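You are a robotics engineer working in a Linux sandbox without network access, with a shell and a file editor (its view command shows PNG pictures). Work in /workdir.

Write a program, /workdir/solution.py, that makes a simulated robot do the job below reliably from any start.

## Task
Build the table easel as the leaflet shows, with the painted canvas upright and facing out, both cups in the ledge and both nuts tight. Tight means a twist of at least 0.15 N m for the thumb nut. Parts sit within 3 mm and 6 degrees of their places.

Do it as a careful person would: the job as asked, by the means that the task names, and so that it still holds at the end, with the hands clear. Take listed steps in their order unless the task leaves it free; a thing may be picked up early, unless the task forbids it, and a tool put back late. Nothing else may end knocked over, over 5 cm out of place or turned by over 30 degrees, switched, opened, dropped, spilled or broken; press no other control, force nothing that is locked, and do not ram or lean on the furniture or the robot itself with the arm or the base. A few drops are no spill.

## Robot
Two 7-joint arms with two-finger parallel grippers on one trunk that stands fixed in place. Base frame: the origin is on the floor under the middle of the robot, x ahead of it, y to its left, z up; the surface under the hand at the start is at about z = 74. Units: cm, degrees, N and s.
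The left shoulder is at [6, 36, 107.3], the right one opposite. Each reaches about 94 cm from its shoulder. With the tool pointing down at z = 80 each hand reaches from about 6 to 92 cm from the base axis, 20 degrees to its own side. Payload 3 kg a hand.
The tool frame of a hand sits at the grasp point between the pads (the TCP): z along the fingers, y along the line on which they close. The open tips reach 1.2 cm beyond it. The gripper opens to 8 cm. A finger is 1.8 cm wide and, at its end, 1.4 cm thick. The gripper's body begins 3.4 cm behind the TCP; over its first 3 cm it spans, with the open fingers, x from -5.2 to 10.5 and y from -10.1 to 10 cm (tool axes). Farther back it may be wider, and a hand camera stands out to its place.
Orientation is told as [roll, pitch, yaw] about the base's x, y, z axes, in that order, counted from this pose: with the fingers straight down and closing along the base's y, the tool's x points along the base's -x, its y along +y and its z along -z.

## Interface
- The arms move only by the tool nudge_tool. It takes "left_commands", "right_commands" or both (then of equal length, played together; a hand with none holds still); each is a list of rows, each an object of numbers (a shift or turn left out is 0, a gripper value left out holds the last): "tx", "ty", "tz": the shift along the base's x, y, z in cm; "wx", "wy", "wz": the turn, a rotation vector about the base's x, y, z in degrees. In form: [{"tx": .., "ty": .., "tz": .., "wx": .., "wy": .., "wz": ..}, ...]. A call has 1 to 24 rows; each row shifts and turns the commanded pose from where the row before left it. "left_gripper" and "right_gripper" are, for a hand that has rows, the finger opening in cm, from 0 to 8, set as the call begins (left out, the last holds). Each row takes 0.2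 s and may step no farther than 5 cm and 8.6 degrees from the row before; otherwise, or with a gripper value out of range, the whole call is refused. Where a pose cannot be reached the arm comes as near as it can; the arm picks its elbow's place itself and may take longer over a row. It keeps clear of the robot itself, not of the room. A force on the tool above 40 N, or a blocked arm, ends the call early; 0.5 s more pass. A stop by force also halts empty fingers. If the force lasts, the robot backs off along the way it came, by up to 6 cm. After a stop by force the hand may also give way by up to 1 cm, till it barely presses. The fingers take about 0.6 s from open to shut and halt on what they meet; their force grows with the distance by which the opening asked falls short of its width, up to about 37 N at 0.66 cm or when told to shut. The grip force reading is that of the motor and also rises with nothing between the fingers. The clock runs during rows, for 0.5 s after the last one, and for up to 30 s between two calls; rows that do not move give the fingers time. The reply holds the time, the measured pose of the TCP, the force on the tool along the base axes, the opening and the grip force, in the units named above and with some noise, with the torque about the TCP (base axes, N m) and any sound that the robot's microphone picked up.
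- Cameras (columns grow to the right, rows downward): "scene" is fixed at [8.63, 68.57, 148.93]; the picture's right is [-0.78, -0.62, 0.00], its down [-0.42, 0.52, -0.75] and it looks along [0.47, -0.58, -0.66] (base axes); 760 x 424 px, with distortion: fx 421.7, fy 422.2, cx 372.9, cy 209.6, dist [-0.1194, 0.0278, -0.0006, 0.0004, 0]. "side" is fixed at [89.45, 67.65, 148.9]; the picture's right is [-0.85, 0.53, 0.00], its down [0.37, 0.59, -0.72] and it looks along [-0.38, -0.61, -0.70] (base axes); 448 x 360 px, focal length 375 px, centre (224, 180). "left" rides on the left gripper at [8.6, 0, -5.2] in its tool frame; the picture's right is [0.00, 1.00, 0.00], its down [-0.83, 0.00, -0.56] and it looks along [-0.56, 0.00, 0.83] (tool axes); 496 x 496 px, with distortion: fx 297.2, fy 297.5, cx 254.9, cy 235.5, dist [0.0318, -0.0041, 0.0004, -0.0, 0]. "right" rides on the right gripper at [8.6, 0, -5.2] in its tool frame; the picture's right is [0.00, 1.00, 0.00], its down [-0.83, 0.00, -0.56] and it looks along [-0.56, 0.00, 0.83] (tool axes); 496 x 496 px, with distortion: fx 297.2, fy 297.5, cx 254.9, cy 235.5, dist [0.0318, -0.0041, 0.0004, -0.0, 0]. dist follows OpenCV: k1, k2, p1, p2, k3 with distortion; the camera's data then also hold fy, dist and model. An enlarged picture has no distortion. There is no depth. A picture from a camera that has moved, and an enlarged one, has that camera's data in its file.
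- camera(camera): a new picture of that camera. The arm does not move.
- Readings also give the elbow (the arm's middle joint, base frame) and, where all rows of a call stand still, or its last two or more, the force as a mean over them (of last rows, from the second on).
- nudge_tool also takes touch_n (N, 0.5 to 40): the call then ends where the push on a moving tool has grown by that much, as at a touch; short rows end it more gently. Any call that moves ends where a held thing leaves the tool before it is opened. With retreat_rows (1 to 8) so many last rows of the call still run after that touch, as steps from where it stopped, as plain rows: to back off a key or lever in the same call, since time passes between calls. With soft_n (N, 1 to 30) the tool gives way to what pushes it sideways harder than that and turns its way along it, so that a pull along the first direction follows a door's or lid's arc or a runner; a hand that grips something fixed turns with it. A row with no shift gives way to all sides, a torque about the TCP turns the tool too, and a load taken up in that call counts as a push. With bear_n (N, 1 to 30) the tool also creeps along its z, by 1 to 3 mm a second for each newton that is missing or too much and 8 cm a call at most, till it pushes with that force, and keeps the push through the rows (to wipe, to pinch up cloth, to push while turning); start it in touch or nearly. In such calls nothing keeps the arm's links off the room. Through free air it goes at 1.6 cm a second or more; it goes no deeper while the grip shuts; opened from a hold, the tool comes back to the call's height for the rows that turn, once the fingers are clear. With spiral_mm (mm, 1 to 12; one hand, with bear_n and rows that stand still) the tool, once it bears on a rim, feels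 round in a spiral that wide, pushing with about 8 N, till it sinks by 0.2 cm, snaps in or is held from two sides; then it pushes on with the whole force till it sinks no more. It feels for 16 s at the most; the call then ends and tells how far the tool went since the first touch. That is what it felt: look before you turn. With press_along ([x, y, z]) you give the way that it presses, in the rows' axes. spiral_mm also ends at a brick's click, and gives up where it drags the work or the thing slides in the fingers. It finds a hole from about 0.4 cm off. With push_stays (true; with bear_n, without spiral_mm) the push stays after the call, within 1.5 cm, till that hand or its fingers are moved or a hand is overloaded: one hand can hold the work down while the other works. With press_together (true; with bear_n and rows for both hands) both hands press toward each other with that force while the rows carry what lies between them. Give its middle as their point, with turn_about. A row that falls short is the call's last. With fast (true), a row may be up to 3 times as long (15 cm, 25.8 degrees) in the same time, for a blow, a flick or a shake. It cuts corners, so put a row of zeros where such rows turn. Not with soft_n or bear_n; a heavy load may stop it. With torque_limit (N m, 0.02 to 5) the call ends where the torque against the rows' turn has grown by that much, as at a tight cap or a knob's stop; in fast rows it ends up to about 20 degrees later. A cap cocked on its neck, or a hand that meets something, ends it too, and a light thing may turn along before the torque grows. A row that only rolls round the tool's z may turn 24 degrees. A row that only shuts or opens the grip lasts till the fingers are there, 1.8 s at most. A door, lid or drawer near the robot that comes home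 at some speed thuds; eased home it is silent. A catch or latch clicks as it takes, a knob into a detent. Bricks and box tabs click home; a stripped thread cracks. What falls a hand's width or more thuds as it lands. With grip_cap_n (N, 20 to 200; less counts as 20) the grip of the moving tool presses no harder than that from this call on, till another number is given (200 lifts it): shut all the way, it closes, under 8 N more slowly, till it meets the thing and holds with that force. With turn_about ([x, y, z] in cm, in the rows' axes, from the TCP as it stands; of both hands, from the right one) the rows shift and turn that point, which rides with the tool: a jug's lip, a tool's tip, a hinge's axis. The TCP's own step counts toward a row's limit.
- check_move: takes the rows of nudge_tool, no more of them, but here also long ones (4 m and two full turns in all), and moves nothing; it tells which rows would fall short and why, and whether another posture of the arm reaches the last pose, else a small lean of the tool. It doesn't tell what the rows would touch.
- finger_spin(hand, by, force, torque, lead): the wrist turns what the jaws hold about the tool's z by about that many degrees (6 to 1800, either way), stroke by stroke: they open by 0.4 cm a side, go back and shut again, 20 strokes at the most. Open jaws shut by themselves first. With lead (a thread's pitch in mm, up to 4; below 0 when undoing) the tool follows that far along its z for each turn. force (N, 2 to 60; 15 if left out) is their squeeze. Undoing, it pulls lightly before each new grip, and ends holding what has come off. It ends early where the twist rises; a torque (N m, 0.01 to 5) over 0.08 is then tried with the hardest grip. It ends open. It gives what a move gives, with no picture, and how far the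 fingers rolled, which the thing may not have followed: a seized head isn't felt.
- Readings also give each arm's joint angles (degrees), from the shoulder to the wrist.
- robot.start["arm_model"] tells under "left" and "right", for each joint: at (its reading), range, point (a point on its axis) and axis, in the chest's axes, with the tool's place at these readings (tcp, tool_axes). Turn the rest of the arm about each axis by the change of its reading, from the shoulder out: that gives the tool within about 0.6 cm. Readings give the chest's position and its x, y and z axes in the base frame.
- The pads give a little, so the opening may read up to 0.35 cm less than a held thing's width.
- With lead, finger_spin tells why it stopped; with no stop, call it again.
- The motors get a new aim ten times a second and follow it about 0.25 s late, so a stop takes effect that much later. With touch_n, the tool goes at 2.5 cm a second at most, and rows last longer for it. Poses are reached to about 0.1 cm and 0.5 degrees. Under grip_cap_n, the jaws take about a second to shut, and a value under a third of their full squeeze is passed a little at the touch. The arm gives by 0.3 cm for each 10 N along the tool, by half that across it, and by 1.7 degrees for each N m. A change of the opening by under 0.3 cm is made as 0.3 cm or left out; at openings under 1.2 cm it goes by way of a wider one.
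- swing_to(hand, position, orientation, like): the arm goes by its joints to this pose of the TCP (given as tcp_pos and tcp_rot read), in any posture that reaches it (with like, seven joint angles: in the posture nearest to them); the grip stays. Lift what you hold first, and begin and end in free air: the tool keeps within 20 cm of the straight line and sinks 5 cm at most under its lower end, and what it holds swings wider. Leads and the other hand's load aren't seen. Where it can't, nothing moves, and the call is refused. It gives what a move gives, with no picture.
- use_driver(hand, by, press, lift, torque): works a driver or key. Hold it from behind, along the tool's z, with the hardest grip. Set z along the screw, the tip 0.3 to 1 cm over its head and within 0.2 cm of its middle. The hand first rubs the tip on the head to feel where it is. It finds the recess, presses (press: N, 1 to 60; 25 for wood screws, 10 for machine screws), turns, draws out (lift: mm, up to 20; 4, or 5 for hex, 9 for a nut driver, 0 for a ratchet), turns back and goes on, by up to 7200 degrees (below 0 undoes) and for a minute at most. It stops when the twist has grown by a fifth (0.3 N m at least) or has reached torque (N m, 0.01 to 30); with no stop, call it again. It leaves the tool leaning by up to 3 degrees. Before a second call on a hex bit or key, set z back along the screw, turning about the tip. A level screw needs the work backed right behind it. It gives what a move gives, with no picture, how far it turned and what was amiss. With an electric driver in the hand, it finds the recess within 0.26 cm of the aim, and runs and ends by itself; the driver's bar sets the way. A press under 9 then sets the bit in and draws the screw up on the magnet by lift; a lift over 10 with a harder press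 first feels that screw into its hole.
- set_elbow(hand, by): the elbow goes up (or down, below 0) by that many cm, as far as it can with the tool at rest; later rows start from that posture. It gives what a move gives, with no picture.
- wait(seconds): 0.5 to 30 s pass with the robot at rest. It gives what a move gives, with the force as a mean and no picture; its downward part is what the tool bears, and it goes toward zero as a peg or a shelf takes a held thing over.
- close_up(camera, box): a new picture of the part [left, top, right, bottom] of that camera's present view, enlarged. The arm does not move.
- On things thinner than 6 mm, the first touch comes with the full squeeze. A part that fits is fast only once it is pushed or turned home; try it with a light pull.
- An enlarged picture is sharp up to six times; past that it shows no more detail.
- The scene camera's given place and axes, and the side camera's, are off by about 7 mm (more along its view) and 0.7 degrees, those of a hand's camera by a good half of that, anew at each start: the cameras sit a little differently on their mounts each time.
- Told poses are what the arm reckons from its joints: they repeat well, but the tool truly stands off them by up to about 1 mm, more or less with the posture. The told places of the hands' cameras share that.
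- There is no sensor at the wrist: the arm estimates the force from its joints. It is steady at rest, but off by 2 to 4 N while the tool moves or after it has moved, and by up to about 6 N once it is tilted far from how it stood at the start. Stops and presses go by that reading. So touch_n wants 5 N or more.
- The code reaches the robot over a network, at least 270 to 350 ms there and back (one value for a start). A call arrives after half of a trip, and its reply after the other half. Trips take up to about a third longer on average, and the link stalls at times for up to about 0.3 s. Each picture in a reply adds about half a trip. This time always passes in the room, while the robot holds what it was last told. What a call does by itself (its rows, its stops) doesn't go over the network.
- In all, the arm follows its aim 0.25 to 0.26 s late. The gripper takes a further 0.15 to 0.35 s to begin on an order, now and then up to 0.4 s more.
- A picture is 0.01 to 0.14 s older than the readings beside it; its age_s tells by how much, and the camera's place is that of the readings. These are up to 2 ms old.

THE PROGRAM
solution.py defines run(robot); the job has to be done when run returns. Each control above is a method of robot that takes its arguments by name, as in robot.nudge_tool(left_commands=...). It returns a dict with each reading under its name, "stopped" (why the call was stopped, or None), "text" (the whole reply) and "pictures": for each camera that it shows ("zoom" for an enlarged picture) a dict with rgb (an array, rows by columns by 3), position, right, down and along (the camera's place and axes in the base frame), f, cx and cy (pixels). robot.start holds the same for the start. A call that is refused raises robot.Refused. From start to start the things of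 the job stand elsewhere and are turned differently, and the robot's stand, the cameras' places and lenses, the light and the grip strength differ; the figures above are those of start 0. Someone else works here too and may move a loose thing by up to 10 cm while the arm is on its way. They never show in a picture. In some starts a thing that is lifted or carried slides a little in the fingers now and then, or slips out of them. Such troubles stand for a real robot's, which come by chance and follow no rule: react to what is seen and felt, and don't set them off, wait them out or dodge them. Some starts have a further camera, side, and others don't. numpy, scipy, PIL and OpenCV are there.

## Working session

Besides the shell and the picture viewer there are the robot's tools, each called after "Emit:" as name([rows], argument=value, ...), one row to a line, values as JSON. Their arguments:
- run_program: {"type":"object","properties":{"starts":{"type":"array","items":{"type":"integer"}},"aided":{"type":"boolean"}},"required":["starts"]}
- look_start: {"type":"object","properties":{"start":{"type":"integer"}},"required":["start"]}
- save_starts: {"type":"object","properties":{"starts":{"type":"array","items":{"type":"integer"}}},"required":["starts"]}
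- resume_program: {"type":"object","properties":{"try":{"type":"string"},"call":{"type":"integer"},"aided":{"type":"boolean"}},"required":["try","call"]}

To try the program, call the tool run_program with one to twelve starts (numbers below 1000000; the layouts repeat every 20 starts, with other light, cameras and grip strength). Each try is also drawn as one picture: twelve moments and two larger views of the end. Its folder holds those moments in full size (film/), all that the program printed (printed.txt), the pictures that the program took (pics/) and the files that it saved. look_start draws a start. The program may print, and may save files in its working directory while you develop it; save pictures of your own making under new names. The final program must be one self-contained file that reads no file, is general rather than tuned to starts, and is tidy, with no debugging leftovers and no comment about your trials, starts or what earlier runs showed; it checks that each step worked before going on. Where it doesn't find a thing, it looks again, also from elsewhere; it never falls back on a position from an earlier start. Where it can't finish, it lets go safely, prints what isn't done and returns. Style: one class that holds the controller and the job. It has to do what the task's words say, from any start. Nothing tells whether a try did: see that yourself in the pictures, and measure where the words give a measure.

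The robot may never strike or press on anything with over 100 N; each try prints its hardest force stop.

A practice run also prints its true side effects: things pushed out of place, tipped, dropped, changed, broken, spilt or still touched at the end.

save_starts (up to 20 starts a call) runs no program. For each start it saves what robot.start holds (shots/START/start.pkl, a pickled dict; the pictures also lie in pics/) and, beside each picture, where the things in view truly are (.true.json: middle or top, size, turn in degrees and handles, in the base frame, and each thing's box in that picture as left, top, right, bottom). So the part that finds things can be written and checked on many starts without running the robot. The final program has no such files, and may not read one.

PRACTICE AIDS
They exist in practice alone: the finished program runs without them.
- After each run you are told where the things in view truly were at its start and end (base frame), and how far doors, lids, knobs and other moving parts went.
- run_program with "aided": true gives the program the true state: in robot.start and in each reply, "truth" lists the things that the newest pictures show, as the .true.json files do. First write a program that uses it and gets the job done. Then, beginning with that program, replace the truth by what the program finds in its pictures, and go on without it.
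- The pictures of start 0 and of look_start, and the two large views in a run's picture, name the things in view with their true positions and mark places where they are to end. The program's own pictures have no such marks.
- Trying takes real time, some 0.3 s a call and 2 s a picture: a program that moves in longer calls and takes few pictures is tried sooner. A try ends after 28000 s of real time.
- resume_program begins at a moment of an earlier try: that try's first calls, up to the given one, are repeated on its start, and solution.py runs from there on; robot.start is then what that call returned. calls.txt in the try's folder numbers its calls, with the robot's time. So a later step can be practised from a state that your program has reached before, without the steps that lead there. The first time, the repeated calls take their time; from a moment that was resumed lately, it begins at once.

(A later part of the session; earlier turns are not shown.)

View /workdir/tmp/a.png

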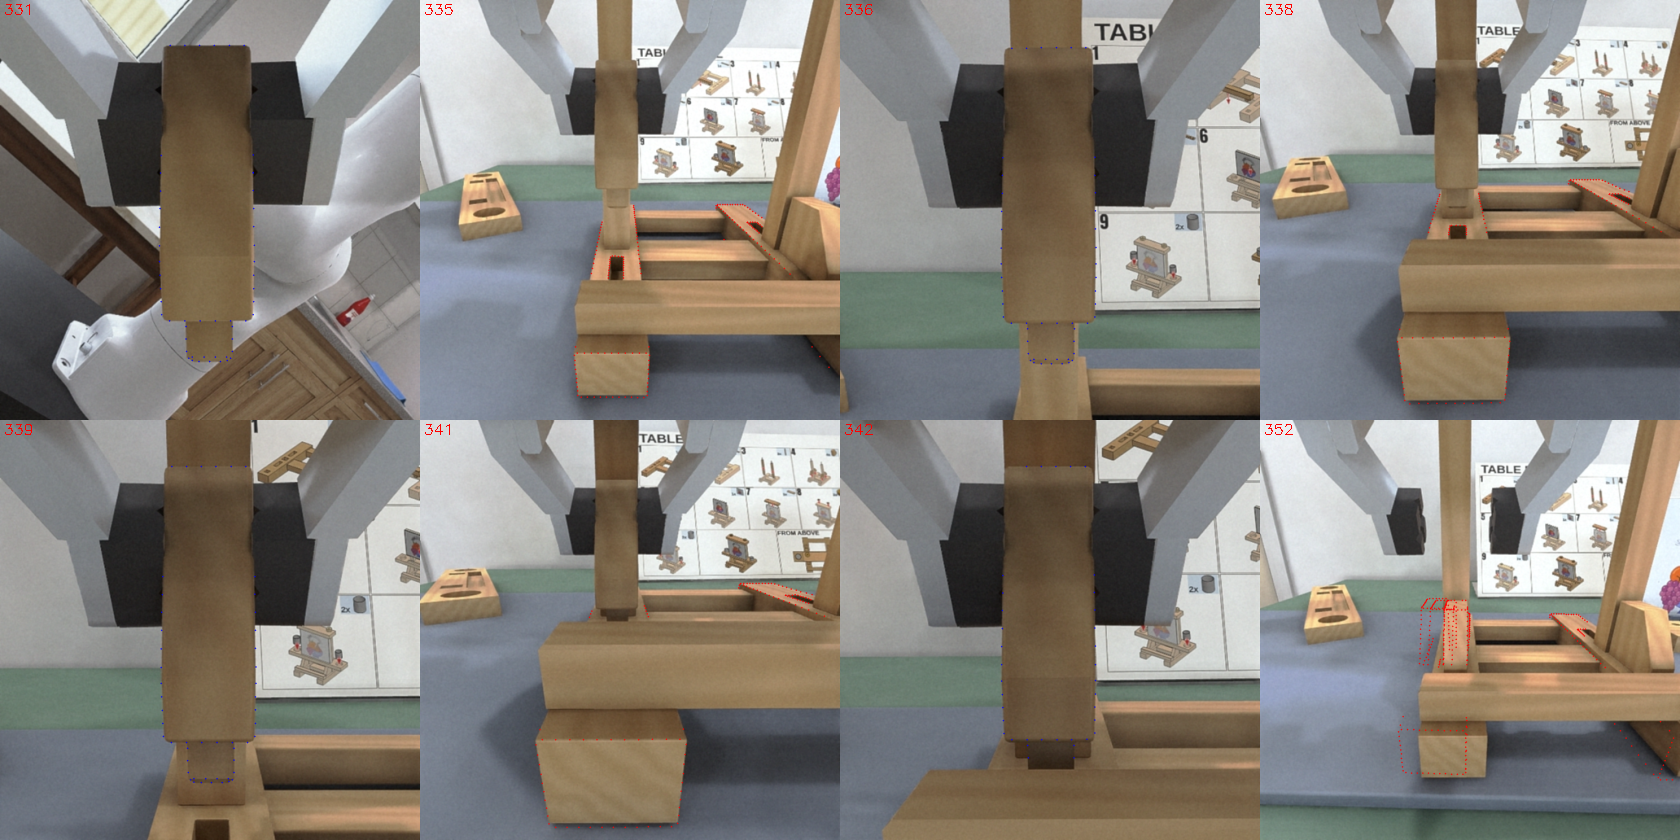

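```bash
cd /workdir && wc -l src/*.py && cat src/a_model.py
```

```text
   327 src/a_model.py
   285 src/b_motion.py
     5 src/build.py
   217 src/c_vision.py
   259 src/d_find.py
    21 src/devtools.py
   192 src/e_plan.py
   344 src/f_handle.py
   108 src/g_job.py
    14 src/h_build.py
    18 src/x_cups.py
   129 src/x_dev.py
    18 src/x_run1.py
    14 src/x_survey.py
    18 src/x_t.py
  1969 total
"""Builds the table easel with two arms, guided by the hand cameras and by touch.

Lengths are in cm, angles in degrees, forces in N. A pose is a 4 x 4 matrix. The easel's axes
are x across, y to the back and z up, and each part has these axes once it is in its place.
"""
import itertools
from types import SimpleNamespace as Record

import cv2
import numpy as np
from scipy import ndimage
from scipy.spatial import ConvexHull
from scipy.spatial.transform import Rotation

X, Y, Z = np.eye(3)
HANDS = ("left", "right")
OTHER = {"left": "right", "right": "left"}
SIDE = {"left": 1, "right": -1}
TOOL_DOWN = np.diag([-1.0, 1.0, -1.0, 1.0])
TABLE_TOP = 74.0
TABLE_COLOUR = np.array([105, 119, 100])
BOARD_THICKNESS = 0.9
BACK_OFF = 8.0
DOWNWARD = [0, 0, -1]
NUT_TORQUE = 0.23
CELL = 0.35
GRID_SIZE = (260, 420)
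CELLS = np.dstack([*np.indices(GRID_SIZE), np.zeros(GRID_SIZE)]) * CELL + (12, -62, 0)
SURVEY_SPOTS = {"left": [(42, 46, 121), (62, 38, 121), (42, 14, 121)],
                "right": [(42, -20, 121), (62, -26, 121), (57, -3, 120)]}
SURVEY_SHIFTS = [(0, 0, 0), (5, 6, 0), (-6, -7, 0), (0, 0, 0), (9, -4, 0), (-4, 8, 0)]


# ---------------------------------------------------------------- poses

def pose(shift=(0, 0, 0), turn=(0, 0, 0)):
    """The pose with this origin and this rotation vector."""
    matrix = np.eye(4)
    matrix[:3, :3] = cv2.Rodrigues(np.radians(np.array(turn, float)))[0]
    matrix[:3, 3] = shift
    return matrix


def inverse(frame):
    return np.linalg.inv(frame)


def apply(frame, points):
    return np.asarray(points, float) @ frame[:3, :3].T + frame[:3, 3]


def length(vector):
    return np.linalg.norm(vector, axis=-1)


def unit(vector):
    vector = np.asarray(vector, float)
    return vector / np.maximum(length(vector), 1e-9)[..., None]


def shifted(frame, shift):
    return pose(shift) @ frame


def placed_at(frame, origin):
    return shifted(frame, origin - frame[:3, 3])


def difference(start, end):
    """The shift and the rotation vector that lead from one pose to another."""
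    turn = Rotation.from_matrix(end[:3, :3] @ start[:3, :3].T).as_rotvec(degrees=True)
    return end[:3, 3] - start[:3, 3], turn


def between(start, end, share):
    shift, turn = difference(start, end)
    return placed_at(pose(turn=turn * share) @ start, start[:3, 3] + shift * share)


def swing(start, end):
    """The smallest rotation vector that turns one direction into another."""
    axis = np.cross(start, end)
    return unit(axis) * np.degrees(np.arctan2(length(axis), np.dot(start, end)))


def frame_of(origin, z_axis, x_towards):
    z_axis = unit(z_axis)
    y_axis = unit(np.cross(z_axis, x_towards))
    matrix = np.eye(4)
    matrix[:3] = np.column_stack([np.cross(y_axis, z_axis), y_axis, z_axis, origin])
    return matrix


def heading(frame):
    return np.degrees(np.arctan2(frame[1, 0], frame[0, 0]))


# ---------------------------------------------------------------- shapes

def solid(corners):
    """A convex body: its corners, its planes and its edges with their two face normals."""
    corners = np.unique(np.round(corners, 5), axis=0)
    hull = ConvexHull(corners)
    edges = []
    for face, neighbours in enumerate(hull.neighbors):
        for k, other in enumerate(neighbours):
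            normals = hull.equations[[face, other], :3]
            if other > face and normals[0] @ normals[1] < 0.9999:
                edges.append((*corners[np.delete(hull.simplices[face], k)], *normals))
    return Record(corners=corners, planes=np.unique(hull.equations.round(4), axis=0),
                  edges=edges, faces=corners[hull.simplices])


def rectangle(x, y, width, depth):
    return np.array([x, y]) + np.array([[-1, -1], [1, -1], [1, 1], [-1, 1]]) * [width, depth] / 2


def circle(x, y, radius, sides=24):
    angles = np.arange(sides) * 2 * np.pi / sides
    return np.column_stack([x + radius * np.cos(angles), y + radius * np.sin(angles)])


def prism(outline, bottom, top, bevels=(0, 0), frame=np.eye(4)):
    """A solid over an outline, with its lower and upper end bevelled."""
    middle, half = outline.mean(0), np.ptp(outline, axis=0) / 2
    levels = [(bottom, bevels[0]), (bottom + bevels[0], 0), (top - bevels[1], 0), (top, bevels[1])]
    return solid(apply(frame, [[*(middle + (point - middle) * (1 - inset / half)), z]
                               for z, inset in levels for point in outline]))


def rim(outline, z, facing=1):
    """The edges round a hole in a level face."""
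    points = np.column_stack([outline, np.full(len(outline), z)])
    return [(a, b, facing * Z, facing * Z) for a, b in zip(points, np.roll(points, 1, axis=0))]


def depth_in(planes, points):
    """How far points lie outside a convex body; below zero inside."""
    return (points @ planes[:, :3].T + planes[:, 3]).max(axis=1)


def distance_to(planes, points):
    """How far points lie from a convex body, also where an edge or a corner is nearest."""
    nearest = points
    for _ in range(3):
        depths = nearest @ planes[:, :3].T + planes[:, 3]
        nearest = nearest - planes[depths.argmax(1), :3] * depths.max(1).clip(0)[:, None]
    return length(nearest - points)


def surface_points(solids, spacing=0.7):
    points = []
    for a, b, c in np.concatenate([body.faces for body in solids]):
        steps = int(max(length(b - a), length(c - a), length(c - b)) / spacing) + 1
        u, v = np.mgrid[:steps + 1, :steps + 1].reshape(2, -1) / steps
        points.append((a + np.outer(u, b - a) + np.outer(v, c - a))[u + v <= 1.001])
    points = np.concatenate(points)
    keep = np.unique(np.round(points / spacing), axis=0, return_index=True)[1]
    return np.concatenate([points[keep]] + [body.corners for body in solids])


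def shape(solids, rims=(), plain=(), colour=None, peeks=((6, 0), (2, 0)), **more):
    """A part's model: points on the edges that a camera can find, and its bulk.

    Plain solids add to the bulk but give no edges.
    """
    bodies = list(solids) + list(plain)
    edges = [(body, edge) for body in solids for edge in body.edges] + [(None, e) for e in rims]
    rows = []
    for number, (owner, (a, b, first, second)) in enumerate(edges):
        count = int(np.ceil(length(b - a) / min(0.6, 0.2 + 0.03 * length(b - a))))
        points = a + np.outer((np.arange(count) + 0.5) / count, b - a)
        for body in bodies:
            if owner is not None and body is not owner:
                points = points[depth_in(body.planes, points) > 0.07]
        rows += [[*p, *unit(b - a), *first, *second, number] for p in points]
    rows = np.array(rows)
    corners = np.concatenate([body.corners for body in bodies])
    normals = rows[:, 6:12].reshape(-1, 2, 3)
    bend = (normals[:, 0] * normals[:, 1]).sum(1)
    return Record(solids=bodies, points=rows[:, :3], along=rows[:, 3:6], normals=normals,
                  edge=rows[:, 12].astype(int), sharp=(bend < 0.8) | (bend > 0.9999),
                  corners=corners, middle=(corners.min(0) + corners.max(0)) / 2,
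                  size=length(np.ptp(corners, axis=0)), colour=colour, peeks=peeks, **more)


def gripper_solids(opening):
    """The hand in its tool frame; the first two solids are the finger tips."""
    solids = [prism(rectangle(0, s * (opening / 2 + 0.7), 1.8, 1.4), -0.95, 1.2) for s in (-1, 1)]
    for s in (-1, 1):
        solids.append(solid([[x, s * (opening / 2 + y), z] for x in (-0.95, 0.95) for y, z in
                             [(0.7, -0.9), (1.4, -0.9), (2.6, -2.4), (2.6, -3.4), (1.2, -3.4)]]))
    return solids + HAND_BODY


HAND_BODY = [
    prism(rectangle(0, 0, 3.9, 20.6), -11.2, -3.4),
    prism(rectangle(-4.05, 0, 2.4, 3.4), -8.2, -4.45),
    prism(rectangle(0, 0.7, 4.6, 19.6), -15.3, -11.2),
    prism(circle(0, 0, 4.7, 10), -25.0, -11.0),
    prism(rectangle(0, 0, 1.1, 1.1), 0, 5.8, frame=pose((2.8, 0, -9.7), (0, 69, 0))),
    prism(rectangle(0, 0, 2.8, 2.9), -1.2, 1.2, frame=pose((9.0, 0, -6.75), (0, -34, 0))),
]


def grasp(point, approach, camera_side, tilt, width, dislike=0):
    """A hold on a part: the tool's pose in the part's frame, and the width between the pads.

    A tilt above zero raises the camera away from the part, one below zero lowers it.
    """
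    frame = frame_of(point, approach, camera_side) @ pose(turn=(0, tilt, 0))
    return Record(frame=frame, width=width, play=1.6, dislike=dislike)


def part_shapes():
    """The parts as the leaflet names them.

    rests: the part's axes that can point up when it lies loose; turns: turns about z that
    leave it the same; grasps: holds that can put it in its place; lifts: further holds that
    only get it off the table; lead: how far it goes in; peeks: how far back and to the front
    of its seat the hand holds it to see past it.
    """
    both = (-1, 1)
    quarters = [pose(turn=(0, 0, angle))[:3, :3] for angle in (0, 90, 180, 270)]
    twelfths = [pose(turn=(0, 0, angle))[:3, :3] for angle in range(0, 360, 30)]
    holes = [(0, 1.28, 1.28), (-3.1, 0.88, 2.68), (3.1, 0.88, 2.68), (-7.7, 1.08, 1.08)]
    brace_side = np.array([[-2.2, 0], [2.1, 0], [2.1, 4], [-0.4, 4], [-2.2, 1]])
    return {
        "base": shape(
            [prism(rectangle(6 * s, 0, 3, 19), 0, 2.6) for s in both],
            [e for s in both for y, w, d in holes for e in rim(rectangle(6 * s, y, w, d), 2.6)],
            [prism(rectangle(0, 0, 9, 3.2), 0, 2.2), prism(rectangle(0, 7.8, 9, 2.4), 0, 2.2)],
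            "warm", count=1, rests=[Z], turns=[0], lead=0, lifts=[],
            grasps=[grasp((0, 0, 1.5), -Z, s * X, 0, 3.2) for s in both]
            + [grasp((6 * r, y, 1.5), -Z, s * Y, 0, 3, 0.2) for r in both for s in both
               for y in (-3, 3.4)]),
        "stretcher": shape(
            [prism(rectangle(0, 0, 15, 1.8), 0, 1.6, (0.05, 0.05))]
            + [prism(rectangle(6 * s, 0, 1, 1), -1, 0, (0.12, 0)) for s in both],
            colour="warm", count=1, rests=[Y, Z, -Z], turns=[0, 180], lead=1.0,
            grasps=[grasp((0, 0, 1.2), -Z, s * X, 0, 1.8) for s in both],
            lifts=[grasp((3.8 * s, 0.75 * up, 0.8), -up * Y, -s * X, tilt, 1.6)
                   for tilt in (35, 25) for s in both for up in both]
            + [grasp((x, 0.75 * up, 0.8), -up * Y, s * X, 0, 1.6)
               for x in (-3, 0, 3) for s in both for up in both]
            + [grasp((3.8 * s, 0, 0.05), Z, -s * X, 25, 1.8) for s in both]),
        "upright": shape(
            [prism(rectangle(0, 0, 1.8, 1.8), 0, 19.8, (0.05, 0.2)),
             prism(rectangle(0, 0, 1.2, 1.2), -1.6, 0, (0.14, 0))],
            plain=[prism(circle(0, 0, 0.12, 4), 19.8, 22.6)],
            colour="warm", count=2, rests=[Y], turns=[0, 90, 180, 270], lead=1.6,
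            lifts=[grasp((0, 0.75, z), -Y, s * Z, tilt, 1.8, abs(z - 10) / 10 + abs(tilt) / 60)
                   for z in (5, 10, 15) for s in both for tilt in (0, 28, -20)],
            grasps=[grasp(q @ (0, 0.75, 8), q @ -Y, -Z, tilt, 1.8)
                    for tilt in (30, 20) for q in quarters]),
        "brace": shape(
            [solid([[0.7 * s, y, z] for s in both for y, z in brace_side]),
             prism(rectangle(0, 0, 0.8, 2.6), -1, 0, (0.12, 0))],
            colour="warm", count=4, rests=[X, -X, -Y, -Z], turns=[0], lead=1.0,
            grasps=[grasp((0, -0.25, 2.8), -Z, -Y, -34, 1.4)],
            lifts=[grasp((0.8 * s, -0.05, 0.6), -s * X, side * Z, tilt, 4.3)
                   for side, tilt in ((-1, -12), (-1, -3), (1, 0)) for s in both]
            + [grasp((0.8 * s, 0.45, 1.5), -s * X, r * Y, 0, 5, 0.5) for s in both for r in both]
            + [grasp((0, 0, 1.6), Y, Z, 0, 1.4), grasp((0, 0.8, 0.8), Z, Y, 0, 1.4)]),
        "ledge": shape(
            [prism(rectangle(0, 0, 27, 5.6), 0, 1.8)],
            rim(rectangle(0, -1.15, 15.2, 1.7), 1.8)
            + [e for s in both for e in rim(circle(11 * s, 0, 1.6), 1.8)
               + rim(rectangle(6 * s, 1, 1.92, 1.92), 1.8)
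               + rim(rectangle(6 * s, 1, 1.92, 1.92), 0, -1)],
            colour="warm", count=1, rests=[Z], turns=[0], lead=18.5,
            lifts=[grasp((x, 0, 1.6), -Z, s * X, 0, 5.6, abs(x) / 10)
                   for x in (-8, -4, 0, 4, 8) for s in both],
            grasps=[grasp((10.6 * s, 0, 1.7), -Z, s * X, -25, 5.6) for s in both]),
        "canvas": shape(
            [prism(rectangle(0, 0, 15, 1.6), 0, 15)],
            colour="white", count=1, rests=[Z], turns=[0], lead=0.6, lifts=[],
            peeks=((6, 3.6), (2, 1.8)),
            grasps=[grasp((1.5 * s, 0, 13.9), -Z, s * X, 0, 1.6) for s in both]),
        "rail": shape(
            [prism(rectangle(0, 0, 17, 5), 0, 1.8)],
            [e for s in both for z, facing in ((1.8, 1), (0, -1))
             for e in rim(circle(6 * s, 1.2, 0.42, 16), z, facing)],
            colour="warm", count=1, rests=[Z], turns=[0], lead=3.0, lifts=[],
            peeks=((5, 8), (1, 5)),
            grasps=[grasp((x, 0, 1.5), -Z, s * X, 0, 5, abs(x) / 5)
                    for x in (-4, -2, 0, 2, 4) for s in both]),
        "nut": shape(
            [prism(circle(0, 0, 1.23), 0, 1.2, (0.08, 0.08))], rim(circle(0, 0, 0.335, 12), 1.2),
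            colour="warm", count=2, rests=[Z], turns=range(0, 360, 30), lead=1.2, lifts=[],
            grasps=[grasp((0, 0, 1.45), -Z, q @ X, 0, 2.45) for q in twelfths]),
        "cup": shape(
            [prism(circle(0, 0, 1.5), 0, 3.4, (0.1, 0))], rim(circle(0, 0, 1.4), 3.4),
            count=2, rests=[Z, X, -Z], turns=range(0, 360, 30), lead=1.0,
            lifts=[grasp(1.7 * Z + 0.7 * s * Z, -s * Z, q @ X, 0, 3) for q in twelfths for s in both]
            + [grasp(0.15 * q @ X + 0.8 * Z, Z, q @ X, -45, 3, 0.5) for q in twelfths]
            + [grasp(1.7 * Z, -X, s * Z, 0, 3) for s in both]
            + [grasp(0.8 * X + 1.7 * Z, -X, s * Y, 0, 3.4, 1) for s in both],
            grasps=[grasp(offset * q @ X + 2.8 * Z, -Z, q @ X, tilt, 3, dislike)
                    for tilt, offset, dislike in ((-30, 0, 0), (-48, 0.15, 1.5)) for q in twelfths]),
    }


SHAPES = part_shapes()
KINDS = ("canvas", "base", "ledge", "rail", "upright", "stretcher", "brace", "nut", "cup")
HANDED_OVER = ("stretcher", "upright", "brace")
SHAPES["board"] = shape([prism(rectangle(0, 0, 82, 30), 0, BOARD_THICKNESS)], turns=[0, 180])
SHAPES["leaflet"] = shape([solid([[x, y, z] for x in (-21, 21) for y, z in
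                                  [(0, 0), (13, 26.5), (19.3, 0)]])], turns=[0])
SHAPES["holder"] = shape([prism(rectangle(0, 0, 7, 3), 0, 1)])
SHAPES["stud"] = shape([prism(circle(0, 0, 0.3, 16), 21.4, 22.6, (0, 0.12))], colour="warm")
SHAPES["stud"].sharp[:] = False
HALF_TURN = pose(turn=180 * Z)
CUP_FLIP = pose(3.4 * Z, 180 * X)
WORK_SPACE = prism(rectangle(0, 0, 31, 25), -2, 10)
FOOTPRINT = prism(rectangle(0, 0, 14.6, 18.6), -2, 30)

# The leaflet's steps, each with its part's pose on the base.
STEPS = (
    [("stretcher", pose((0, -7.7, 2.6)))]
    + [("upright", pose((x, 0, 2.6))) for x in (6, -6)]
    + [("brace", pose((x, 0, 2.6), (0, 0, yaw)) @ pose((0, -3.1, 0)))
       for yaw in (0, 180) for x in (6, -6)]
    + [("ledge", pose((0, -1, 6.6))), ("canvas", pose((0, -2.15, 7.8))),
       ("rail", pose((0, -1.2, 22.2)))]
    + [("nut", pose((x, 0, 24.0))) for x in (6, -6)]
    + [("cup", pose((x, -1, 7.4))) for x in (11, -11)])
```

```bash
cd /workdir && cat src/b_motion.py src/c_vision.py
```

```text
def new_thing(kind, place, carrier=None, model=None):
    """A thing's place counts from its carrier: the room (None), a hand or "base"."""
    return Record(kind=kind, shape=model or SHAPES[kind], place=place, carrier=carrier, seat=None)


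class EaselBuilder:
    """The controller and the job. A step that goes wrong raises RuntimeError and is tried again."""

    def __init__(self, robot):
        self.robot = robot
        self.readings = robot.start
        self.bias = {hand: np.eye(4) for hand in HANDS}
        self.arms = robot.start["arm_model"]
        self.chest = np.array(robot.start["chest position"])
        self.lens = {hand: robot.start["pictures"][hand] for hand in HANDS}
        self.mount = {hand: inverse(self.tool(hand)) @ self.told_camera(self.lens[hand])
                      for hand in HANDS}
        self.mount_error = {hand: np.eye(4) for hand in HANDS}
        self.gains = {hand: self.white_balance(self.lens[hand]["rgb"]) for hand in HANDS}
        self.body_points = surface_points(HAND_BODY)
        self.finger_points = surface_points(gripper_solids(0)[1:4:2], 0.4)
        self.part_points = {kind: surface_points(SHAPES[kind].solids) for kind in SHAPES}
        self.random = np.random.default_rng(0)
        self.calibrated = set()
        self.things = []
        self.base = None
        self.board = None
        self.table = None

    # ------------------------------------------------------------ what is where

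    def tool(self, hand):
        frame = pose(self.readings[f"{hand}_tcp_pos"])
        angles = self.readings[f"{hand}_tcp_rot"]
        frame[:3, :3] = Rotation.from_euler("xyz", angles, degrees=True).as_matrix()
        return frame @ TOOL_DOWN @ self.bias[hand]

    def opening(self, hand):
        return self.readings[f"{hand}_opening"]

    def add_thing(self, kind, place, model=None):
        self.things.append(new_thing(kind, place, model=model))
        return self.things[-1]

    def forget(self, thing):
        self.things = [other for other in self.things if other is not thing]

    def frame(self, carrier, view=None):
        """A carrier's pose, now or when the view was taken."""
        if carrier in HANDS:
            return view.frames[carrier] if view else self.tool(carrier)
        return self.base.place if carrier == "base" else np.eye(4)

    def where(self, thing):
        return self.frame(thing.carrier) @ thing.place

    def hand_to(self, carrier, thing):
        thing.place = inverse(self.frame(carrier)) @ self.where(thing)
        thing.carrier = carrier

    def held(self, hand):
        return next((thing for thing in self.things if thing.carrier == hand), None)

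    def loose(self, kind):
        return [thing for thing in self.things if thing.kind == kind and thing.carrier is None]

    def surface_under(self, point):
        local = np.abs(apply(inverse(self.board.place), point))
        return self.board.place[2, 3] + BOARD_THICKNESS * (local[0] < 41 and local[1] < 15)

    # ------------------------------------------------------------ reach and clearance

    def arm_pose(self, hand, joints):
        """The tool's pose and each joint's point and axis at these joint angles."""
        arm = self.arms[hand]
        frame, points, axes = pose(self.chest), [], []
        for point, axis, angle in zip(arm["point"], arm["axis"], joints - arm["at"]):
            points.append(apply(frame, point))
            axes.append(frame[:3, :3] @ axis)
            turn = pose(turn=np.multiply(axis, angle))
            turn[:3, 3] = point - turn[:3, :3] @ point
            frame = frame @ turn
        tool = frame_of(arm["tcp"], arm["tool_axes"][2], arm["tool_axes"][0])
        return frame @ tool, np.array(points), np.array(axes)

    def lean_and_yaw(self, hand, tool):
        """Splits the tool's turn into a lean and a yaw within the last joint's range."""
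        lean = swing(-Z, tool[:3, 2])
        yaw = heading(pose(turn=-lean) @ tool @ TOOL_DOWN)
        out = tool[:3, 3] - 20 * tool[:3, 2] - self.arms[hand]["point"][0]
        bearing = np.degrees(np.arctan2(out[1], out[0]))
        middle = bearing + SIDE[hand] * np.mean(self.arms[hand]["range"][6])
        return lean, middle + (yaw - middle + 180) % 360 - 180, bearing

    def posture(self, hand, tool):
        """Joint angles with the elbow up that reach this pose, or None."""
        low, high = np.transpose(self.arms[hand]["range"]) + np.array([[6], [-6]])
        low[3] += 28
        lean, yaw, bearing = self.lean_and_yaw(hand, tool)
        easy = np.array([-SIDE[hand] * bearing, 15, 0, 110, 0, 55, SIDE[hand] * (yaw - bearing)])
        joints, last_miss = np.clip(easy, low, high), np.inf
        for step in range(45):
            aim = pose(turn=-lean * max(0, 1 - step / 8)) @ tool
            now, points, axes = self.arm_pose(hand, joints)
            shift, turn = difference(now, placed_at(aim, tool[:3, 3]))
            if step > 10 and length(shift) < 0.1 and length(turn) < 0.3:
                return joints
            if step % 4 == 0:
                if step > 12 and length(shift) > max(1, 0.9 * last_miss):
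                    break
                last_miss = length(shift)
            jacobian = np.vstack([np.radians(np.cross(axes, now[:3, 3] - points)).T, axes.T / 2])
            solver = jacobian.T @ np.linalg.inv(jacobian @ jacobian.T + 0.002 * np.eye(6))
            comfort = (np.clip(joints, low + 15, high - 15) - joints) * 0.5 + (easy - joints) * 0.03
            comfort *= step < 25
            change = solver @ (np.r_[shift, turn / 2] - jacobian @ comfort) + comfort
            joints = np.clip(joints + change / max(1, np.abs(change).max() / 15), low, high)
        return None

    def strain(self, hand, tools, bodies=()):
        """A cost for how awkward these poses are for the arm; infinite out of reach."""
        low, high = np.transpose(self.arms[hand]["range"])
        worst = 0
        for tool in tools:
            joints = self.posture(hand, tool)
            if joints is None:
                return np.inf
            play = np.minimum(joints - low, high - joints) - [0, 0, 0, 30, 0, 0, 0]
            _, points, axes = self.arm_pose(hand, joints)
            forearm = np.concatenate([np.linspace(points[3], points[5], 12), points[6:],
                                      points[5] + np.outer([-3, 3], axes[5])])
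            room = self.clearance(forearm, bodies, enough=9, measure=distance_to)
            if room < 5.5:
                return np.inf
            worst = max(worst, (np.clip(1 - play / 35, 0, 1) ** 2).sum() + abs(joints[2]) / 100
                        + (9 - room) ** 2 / 8)
        return worst

    def hand_points(self, opening):
        finger = self.finger_points + opening / 2 * Y
        return np.concatenate([self.body_points, finger, finger * [1, -1, 1]])

    @staticmethod
    def bodies(solids, frame, owner=None):
        """Solids set at a pose, each with a sphere round it."""
        result = []
        for body in solids:
            corners = apply(frame, body.corners)
            middle = corners.mean(0)
            result.append(Record(planes=body.planes @ inverse(frame), corners=corners, owner=owner,
                                 middle=middle, radius=length(corners - middle).max()))
        return result

    def obstacles(self, without=(), hands=()):
        """The things in the room, and these hands."""
        bodies = [body for thing in self.things if not any(thing is t for t in without)
                  for body in self.bodies(thing.shape.solids, self.where(thing), thing)]
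        for hand in hands:
            bodies += self.bodies(gripper_solids(self.opening(hand)), self.tool(hand), hand)
        return bodies

    @staticmethod
    def clearance(points, bodies, floor=TABLE_TOP, enough=3.0, measure=depth_in):
        """How far these points stay from the table and from these bodies."""
        least = min(enough, points[:, 2].min() - floor)
        low, high = points.min(0) - enough, points.max(0) + enough
        for body in bodies:
            if (body.corners.max(0) > low).all() and (body.corners.min(0) < high).all():
                near = points[length(points - body.middle) < body.radius + enough]
                if len(near):
                    least = min(least, measure(body.planes, near).min())
        return least

    # ------------------------------------------------------------ moving

    def act(self, control, **arguments):
        """Calls a control of the robot; returns why it stopped, if it did."""
        try:
            reply = getattr(self.robot, control)(**arguments)
        except self.robot.Refused as refusal:
            raise RuntimeError(f"{control} was refused: {refusal}") from refusal
        self.readings = {**self.readings, **reply}
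        return reply["stopped"]

    def rows(self, hand, path, step=np.inf, turn_step=np.inf):
        """The shifts and turns that take the tool through these poses."""
        rows, last = [], self.tool(hand)
        for goal in path:
            shift, turn = difference(last, goal)
            count = int(max(length(shift) / step, length(turn) / turn_step)) + 1
            values = (np.r_[shift, turn] / count).tolist()
            rows += [dict(zip(("tx", "ty", "tz", "wx", "wy", "wz"), values))] * count
            last = goal
        return rows

    def follow(self, hand, path, step=3.5, grip=None, rest=2, **options):
        """Takes the tool through these poses; returns why it stopped, if it did."""
        rows = self.rows(hand, path, step, 7) + [{"tz": 0.0}] * rest
        if grip is not None:
            options[f"{hand}_gripper"] = float(min(grip, 8))
        for first in range(0, len(rows), 24):
            stopped = self.act("nudge_tool", **{f"{hand}_commands": rows[first:first + 24]},
                               **options)
            if stopped:
                return stopped
        return None

    def can_follow(self, hand, path):
        rows = self.rows(hand, path[::-(len(path) // 24 + 1)][::-1])
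        return "would fall short" not in self.robot.check_move(**{f"{hand}_commands": rows})["text"]

    def settle(self, hand, goal):
        """Takes out the small error that a move leaves."""
        for _ in range(3):
            shift, turn = difference(self.tool(hand), goal)
            if length(shift) < 0.035 and length(turn) < 0.2:
                break
            self.follow(hand, [goal], step=1)

    def route(self, hand, start, goal, height):
        """Poses that rise to a height, cross over while turning, and come down on the goal."""
        (lean0, yaw0, _), (lean1, yaw1, _) = (self.lean_and_yaw(hand, t) for t in (start, goal))
        first, last = (np.maximum(t[:3, 3], [-np.inf, -np.inf, height]) for t in (start, goal))
        count = int(max(length(last - first) / 3.3,
                        (abs(yaw1 - yaw0) + length(lean1 - lean0)) / 6.8)) + 1
        across = [pose(first + (last - first) * s, lean0 + (lean1 - lean0) * s)
                  @ pose(turn=(yaw0 + (yaw1 - yaw0) * s) * Z) @ TOOL_DOWN
                  for s in np.linspace(0, 1, count + 1)]
        return self.line(start, across[0]) + across[1:] + self.line(across[-1], goal)

    @staticmethod
    def line(start, goal):
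        count = int((length(goal[:3, 3] - start[:3, 3]) + 3.1) / 3.2)
        return [between(start, goal, (k + 1) / count) for k in range(count)]

    def clear_routes(self, hand, goal, opening):
        """Routes that touch nothing known, the low and roomy ones first."""
        start, load, points = self.tool(hand), self.held(hand), self.hand_points(opening)
        if load:
            points = np.concatenate([points, apply(load.place, self.part_points[load.kind])])
        bodies = self.obstacles([load], [OTHER[hand]])
        ends = [(tool, self.clearance(apply(tool, points), bodies) - 0.15) for tool in (start, goal)]

        def is_clear(tool, tight):
            needed = 2.5
            for end, room in ends:
                shift, turn = difference(end, tool)
                away = length(shift[:2] if tight else shift) + length(turn) / 10
                needed = min(needed, min(room, 0.2 if tight else room) + 0.1 * away)
            return self.clearance(apply(tool, points), bodies) >= needed

        for tight, sidestep in [(False, 0 * X), (True, 0 * X)] + [
                (True, 7 * s * axis) for axis in (X, Y) for s in (-1, 1)]:
            aside = shifted(start, sidestep)
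            for height in [0, *np.arange(min(start[2, 3], goal[2, 3]) + 4, 135, 4)]:
                path = self.line(start, aside) + self.route(hand, aside, goal, height)
                if all(is_clear(tool, tight) for tool in path):
                    yield path

    def travel(self, hand, goal, grip=None):
        """Goes to a pose by the first clear route that the arm can follow."""
        routes = self.clear_routes(hand, goal, max(self.opening(hand), min(grip or 0, 8)))
        path = next((path for path in itertools.islice(routes, 25) if self.can_follow(hand, path)), None)
        if not path:
            raise RuntimeError(f"the {hand} hand has no clear route")
        stopped = self.follow(hand, path, grip=grip)
        shift, turn = difference(self.tool(hand), goal)
        if stopped or length(shift) > 1 or length(turn) > 4:
            raise RuntimeError(f"the {hand} hand did not arrive ({stopped or 'out of reach'})")

    def park(self, hand):
        """Puts a hand out of the other one's way, with its elbow up."""
        position, yaw = (58, 58 * SIDE[hand], 112), 20 * SIDE[hand]
        goal = pose(position, yaw * Z) @ TOOL_DOWN
        joints = self.posture(hand, goal)
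        try:
            if length(self.tool(hand)[:3, 3] - position) > 3:
                self.travel(hand, goal)
        except RuntimeError:
            self.move(hand, shifted(self.tool(hand), max(0, 110 - self.tool(hand)[2, 3]) * Z))
        if np.abs(joints - self.readings[f"{hand}_joint angles"]).max() > 20:
            self.act("swing_to", hand=hand, position=list(position), orientation=[0, 0, yaw],
                     like=joints.tolist())

    # ------------------------------------------------------------ pictures

    @staticmethod
    def told_camera(picture):
        return frame_of(picture["position"], picture["along"], picture["right"])

    @staticmethod
    def white_balance(rgb):
        """Gains that give the green table top the same colour in any light."""
        red, green, blue = np.moveaxis(rgb + 1.0, 2, 0)
        table = rgb[(green * green > 1.16 * red * blue) & (green > 1.03 * red)]
        return TABLE_COLOUR / np.median(table, axis=0) if len(table) > 2000 else np.ones(3)

    def camera(self, view):
        return view.told @ self.mount_error[view.hand]

    @staticmethod
    def project(lens, local):
        """Pixels of points that are given in the camera's frame."""
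        return local[..., :2] / np.maximum(local[..., 2:], 0.5) * lens["f"] + [lens["cx"], lens["cy"]]

    def snap(self, hand, points=None, margin=1.0):
        """A picture from a hand's camera, enlarged to these points if any are given."""
        lens = self.lens[hand]
        size = np.array(lens["rgb"].shape[1::-1])
        low, high = np.zeros(2), size
        if points is not None:
            camera = self.tool(hand) @ self.mount[hand] @ self.mount_error[hand]
            local = apply(inverse(camera), points)
            pixels = np.clip(self.project(lens, local), 0, size)
            side = np.ptp(pixels, axis=0).max() + 2 * margin * lens["f"] / np.median(length(local))
            side = np.clip(side, size.min() / 5, size.min())
            low = np.clip((pixels.min(0) + pixels.max(0) - side) / 2, 0, size - side)
            high = low + side
        box = [int(value) for value in (*low, *high)]
        view = self.view_of(hand, self.robot.close_up(camera=hand, box=box)["pictures"]["zoom"])
        self.bias[hand] = self.bias[hand] @ inverse(self.tool(hand)) @ view.frames[hand]
        return view

    def view_of(self, hand, picture):
        """A picture with its edges and colours, and what stood in view when it was taken."""
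        rgb = cv2.GaussianBlur(np.float32(picture["rgb"] * self.gains[hand]), (0, 0), 0.9)
        red, green, blue = np.moveaxis(rgb + 1, 2, 0)
        channels = np.dstack([rgb.mean(2), 0.8 * (red - blue), 0.8 * (green - (red + blue) / 2)])
        told = self.told_camera(picture)
        frames = {carrier: self.tool(carrier) for carrier in HANDS}
        frames[hand] = told @ inverse(self.mount[hand])
        view = Record(
            hand=hand, lens=picture, told=told, frames=frames, brightness=channels[..., 0],
            slopes=[cv2.Sobel(channels, -1, dx, 1 - dx, scale=1 / 8) for dx in (1, 0)],
            warmth=np.log(red / blue), greenness=np.log(green * green / (red * blue)) / 2,
            hands=self.bodies(gripper_solids(self.opening(hand))[:-1], frames[hand])
            + self.bodies(gripper_solids(self.opening(OTHER[hand])), frames[OTHER[hand]]))
        view.green = (view.greenness > 0.09) & (green > 1.04 * red)
        view.warm = (view.warmth > 0.32) & (red > 1.02 * green)
        return view

    def blockers(self, view, without=None):
        """What may hide something in this view."""
        bodies = list(view.hands)
        for thing in self.things:
            if thing is not without and thing is not self.board:
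                bodies += self.bodies(thing.shape.solids, self.frame(thing.carrier, view) @ thing.place)
        return bodies

    @staticmethod
    def hidden(points, eye, bodies, margin):
        """Which points have a body, grown by the margin, between them and the eye."""
        result = np.zeros(len(points), bool)
        rays = eye - points
        for body in bodies:
            share = np.clip(((body.middle - points) * rays).sum(1) / (rays * rays).sum(1), 0, 1)
            near = length(points + rays * share[:, None] - body.middle) < body.radius + 0.5
            if near.any():
                rate = rays[near] @ body.planes[:, :3].T + 1e-9
                cross = (margin - points[near] @ body.planes[:, :3].T - body.planes[:, 3]) / rate
                result[near] |= (np.where(rate < 0, cross, 0).max(1).clip(0)
                                 < np.where(rate > 0, cross, 1).min(1).clip(None, 1))
        return result

    # ------------------------------------------------------------ fitting a model to pictures

    def edge_points(self, model, place, view, camera, blockers):
        """The model's edge points that show in a view, and how each moves across its edge."""
        eye = camera[:3, 3]
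        facing = (model.normals * unit(apply(inverse(place), eye) - model.points)[:, None]).sum(2)
        outline = (facing.max(1) > 0) & (facing.min(1) <= 0)
        keep = np.flatnonzero(outline | (model.sharp & (facing.min(1) > 0) & (facing.max(1) > 0.15)))
        points = apply(place, model.points[keep])
        local = apply(inverse(camera), points)
        pixels = self.project(view.lens, local)
        ahead = apply(inverse(camera) @ place, model.points[keep] + 0.01 * model.along[keep])
        along = (self.project(view.lens, ahead) - pixels) * local[:, 2:] / view.lens["f"] / 0.01
        seen = ((pixels > 4) & (pixels < np.array(view.warm.shape[::-1]) - 5)).all(1)
        seen &= (local[:, 2] > 2) & (length(along) > 0.25)
        seen &= ~self.hidden(points, eye, self.bodies(model.solids, place), -0.02)
        seen[seen] = ~self.hidden(points[seen], eye, blockers, 0.1)
        across, local = unit(along[seen])[:, ::-1] * [1, -1], local[seen]
        rate = np.column_stack([across, -(across * local[:, :2]).sum(1) / local[:, 2]])
        edge = model.edge[keep[seen]]
        return Record(points=points[seen], pixels=pixels[seen], across=across,
                      rate=rate * view.lens["f"] / local[:, 2:] @ camera[:3, :3].T,
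                      scale=view.lens["f"] / local[:, 2], index=keep[seen],
                      weight=np.minimum(1, 4 / np.bincount(edge)[edge]) ** 0.5)

    @staticmethod
    def edge_profiles(view, marks, reach, colour):
        """How strong an edge the picture has at each pixel step across the model's edges."""
        across = marks.across[:, None]
        along = across[..., ::-1] * [1, -1]
        spots = marks.pixels[:, None] + np.arange(-reach, reach + 1)[:, None] * across

        def sample(image, offset):
            return cv2.remap(image, (spots + offset).astype(np.float32), None, cv2.INTER_LINEAR)

        dx, dy = (sum(sample(s, k * along) for k in (-2, 0, 2)) / 3 for s in view.slopes)
        strength = length(dx * across[..., :1] + dy * across[..., 1:])
        strength -= 1.2 * length(dx * along[..., :1] + dy * along[..., 1:])
        if colour == "warm":
            warm = view.warm.astype(np.float32)
            strength *= np.maximum(sample(warm, 3 * across), sample(warm, -3 * across))
        return strength.clip(0)

    @staticmethod
    def motion_rates(marks, frame):
        """Pixels that each edge point moves per cm and per degree along a frame's axes."""
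        spin = np.radians(np.cross(marks.points - frame[:3, 3], marks.rate))
        return np.hstack([marks.rate @ frame[:3, :3], spin @ frame[:3, :3]])

    def best_alignment(self, profiles, rates, weights, middle):
        """The change, in standard deviations, that puts most edge points on edges."""
        reach = profiles.shape[1] // 2
        response = profiles / (profiles + 4)
        rows = np.arange(len(profiles))[:, None]
        mean, spread = np.zeros(len(middle)), np.eye(len(middle))
        for width in np.geomspace(max(reach / 8, 1.5), 1, 6):
            wide = ndimage.maximum_filter1d(response, 2 * int(width) + 1, axis=1)
            wide = (ndimage.gaussian_filter1d(wide, width, axis=1) + response / 3) * weights[:, None]
            trials = self.random.multivariate_normal(mean, spread, 700, method="cholesky")
            trials[0], trials[1] = mean, 0
            columns = np.clip(np.rint(rates @ trials.T).astype(int) + reach, 0, 2 * reach)
            scores = wide[rows, columns].sum(0) / weights.sum()
            best = trials[np.argsort(0.003 * ((trials - middle) ** 2).sum(1) - scores)[:25]]
            mean, spread = best[:8].mean(0), 1.3 * np.cov(best.T) + 0.04 * spread
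        return best[0]

    @staticmethod
    def nearest_edges(profiles):
        """Offset and strength of the edge that lies nearest the middle of each profile."""
        steps = np.arange(1, profiles.shape[1] - 1) - profiles.shape[1] // 2
        before, here, after = profiles[:, :-2], profiles[:, 1:-1], profiles[:, 2:]
        merit = np.where((here >= before) & (here > after), here, 0) * np.exp(-steps ** 2 / 8)
        pick = (np.arange(len(profiles)), merit.argmax(1))
        bend = np.minimum(before[pick] - 2 * here[pick] + after[pick], -1e-6)
        offset = steps[pick[1]] + np.clip((before[pick] - after[pick]) / bend / 2, -1, 1)
        return offset, here[pick] * (merit[pick] > 0)

    def fit(self, thing, views, slack, axes=np.eye(4), search=True, calibrate=False):
        """The thing's place that agrees best with the edges in the views.

        slack: how far off it may be, in cm and degrees along the axes. With calibrate, the
        camera's mount is fitted too. The result's support is the share of the edges found.
        """
        model = thing.shape
        pivot = axes if thing.carrier in HANDS else placed_at(axes, apply(thing.place, model.middle))
        blockers = [self.blockers(view, thing) for view in views]
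        slack = np.r_[slack, [0.4] * 6 * calibrate, [0.04] * 3 * len(views)]
        state, searches = np.zeros(len(slack)), 2 * search
        for step in range(searches + 5):
            change = state * slack
            place = pivot @ pose(change[:3], change[3:6]) @ inverse(pivot) @ thing.place
            remount = pose(change[6:9], change[9:12]) if calibrate else np.eye(4)
            marks, rates = [], []
            for number, view in enumerate(views):
                wobble = slice(len(slack) - 3 * number - 3, len(slack) - 3 * number)
                camera = shifted(self.camera(view) @ remount, change[wobble] * (len(views) > 2))
                frame = self.frame(thing.carrier, view)
                marks.append(self.edge_points(model, frame @ place, view, camera, blockers[number]))
                rate = np.zeros((len(marks[-1].points), len(slack)))
                rate[:, :6] = self.motion_rates(marks[-1], frame @ pivot)
                if calibrate:
                    rate[:, 6:12] = -self.motion_rates(marks[-1], camera)
                rate[:, wobble] = -marks[-1].rate * (len(views) > 2)
                rates.append(rate * slack)
            rates = np.concatenate(rates)
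            if len(rates) < 8:
                return Record(place=thing.place, support=0, supports=[0] * len(views), found=0,
                              expected=0)
            narrow = 0.3 ** step
            reach = int(np.clip(2.5 * narrow * np.median(length(rates)), 6, 90))
            profiles = np.concatenate([
                self.edge_profiles(view, mark, reach if step < searches else 5, model.colour)
                for view, mark in zip(views, marks) if len(mark.points)])
            weights = np.concatenate([mark.weight for mark in marks])
            if step < searches:
                free = 12 if calibrate else 6
                state[:free] += narrow * self.best_alignment(
                    profiles, narrow * rates[:, :free], weights, -state[:free] / narrow * (step == 0))
                continue
            offsets, strengths = self.nearest_edges(profiles)
            tolerance = 0.6 + 0.008 * np.concatenate([mark.scale for mark in marks])
            trust = weights * strengths / (strengths + 5) / (0.6 * tolerance) ** 2
            update = np.zeros(len(state))
            for _ in range(4):
                misses = (offsets - rates @ update) / tolerance
                heavy = rates.T * (trust / (1 + misses ** 2) ** 1.5)
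                normal = heavy @ rates + np.eye(len(state))
                update = np.linalg.solve(normal, heavy @ offsets - state)
            state += update
        found = weights * (np.abs(misses) < 1.3) * np.minimum(1, strengths / 2.5)
        cuts = np.cumsum([len(mark.points) for mark in marks])[:-1]
        return Record(place=place, remount=remount, found=found.sum(), expected=weights.sum(), marks=marks,
                      support=found.sum() / weights.sum(),
                      doubt=np.sqrt(np.diag(np.linalg.inv(normal)))[:6] * slack[:6],
                      supports=[part.sum() / max(whole.sum(), 4) for part, whole in
                                zip(np.split(found, cuts), np.split(weights, cuts))])
```

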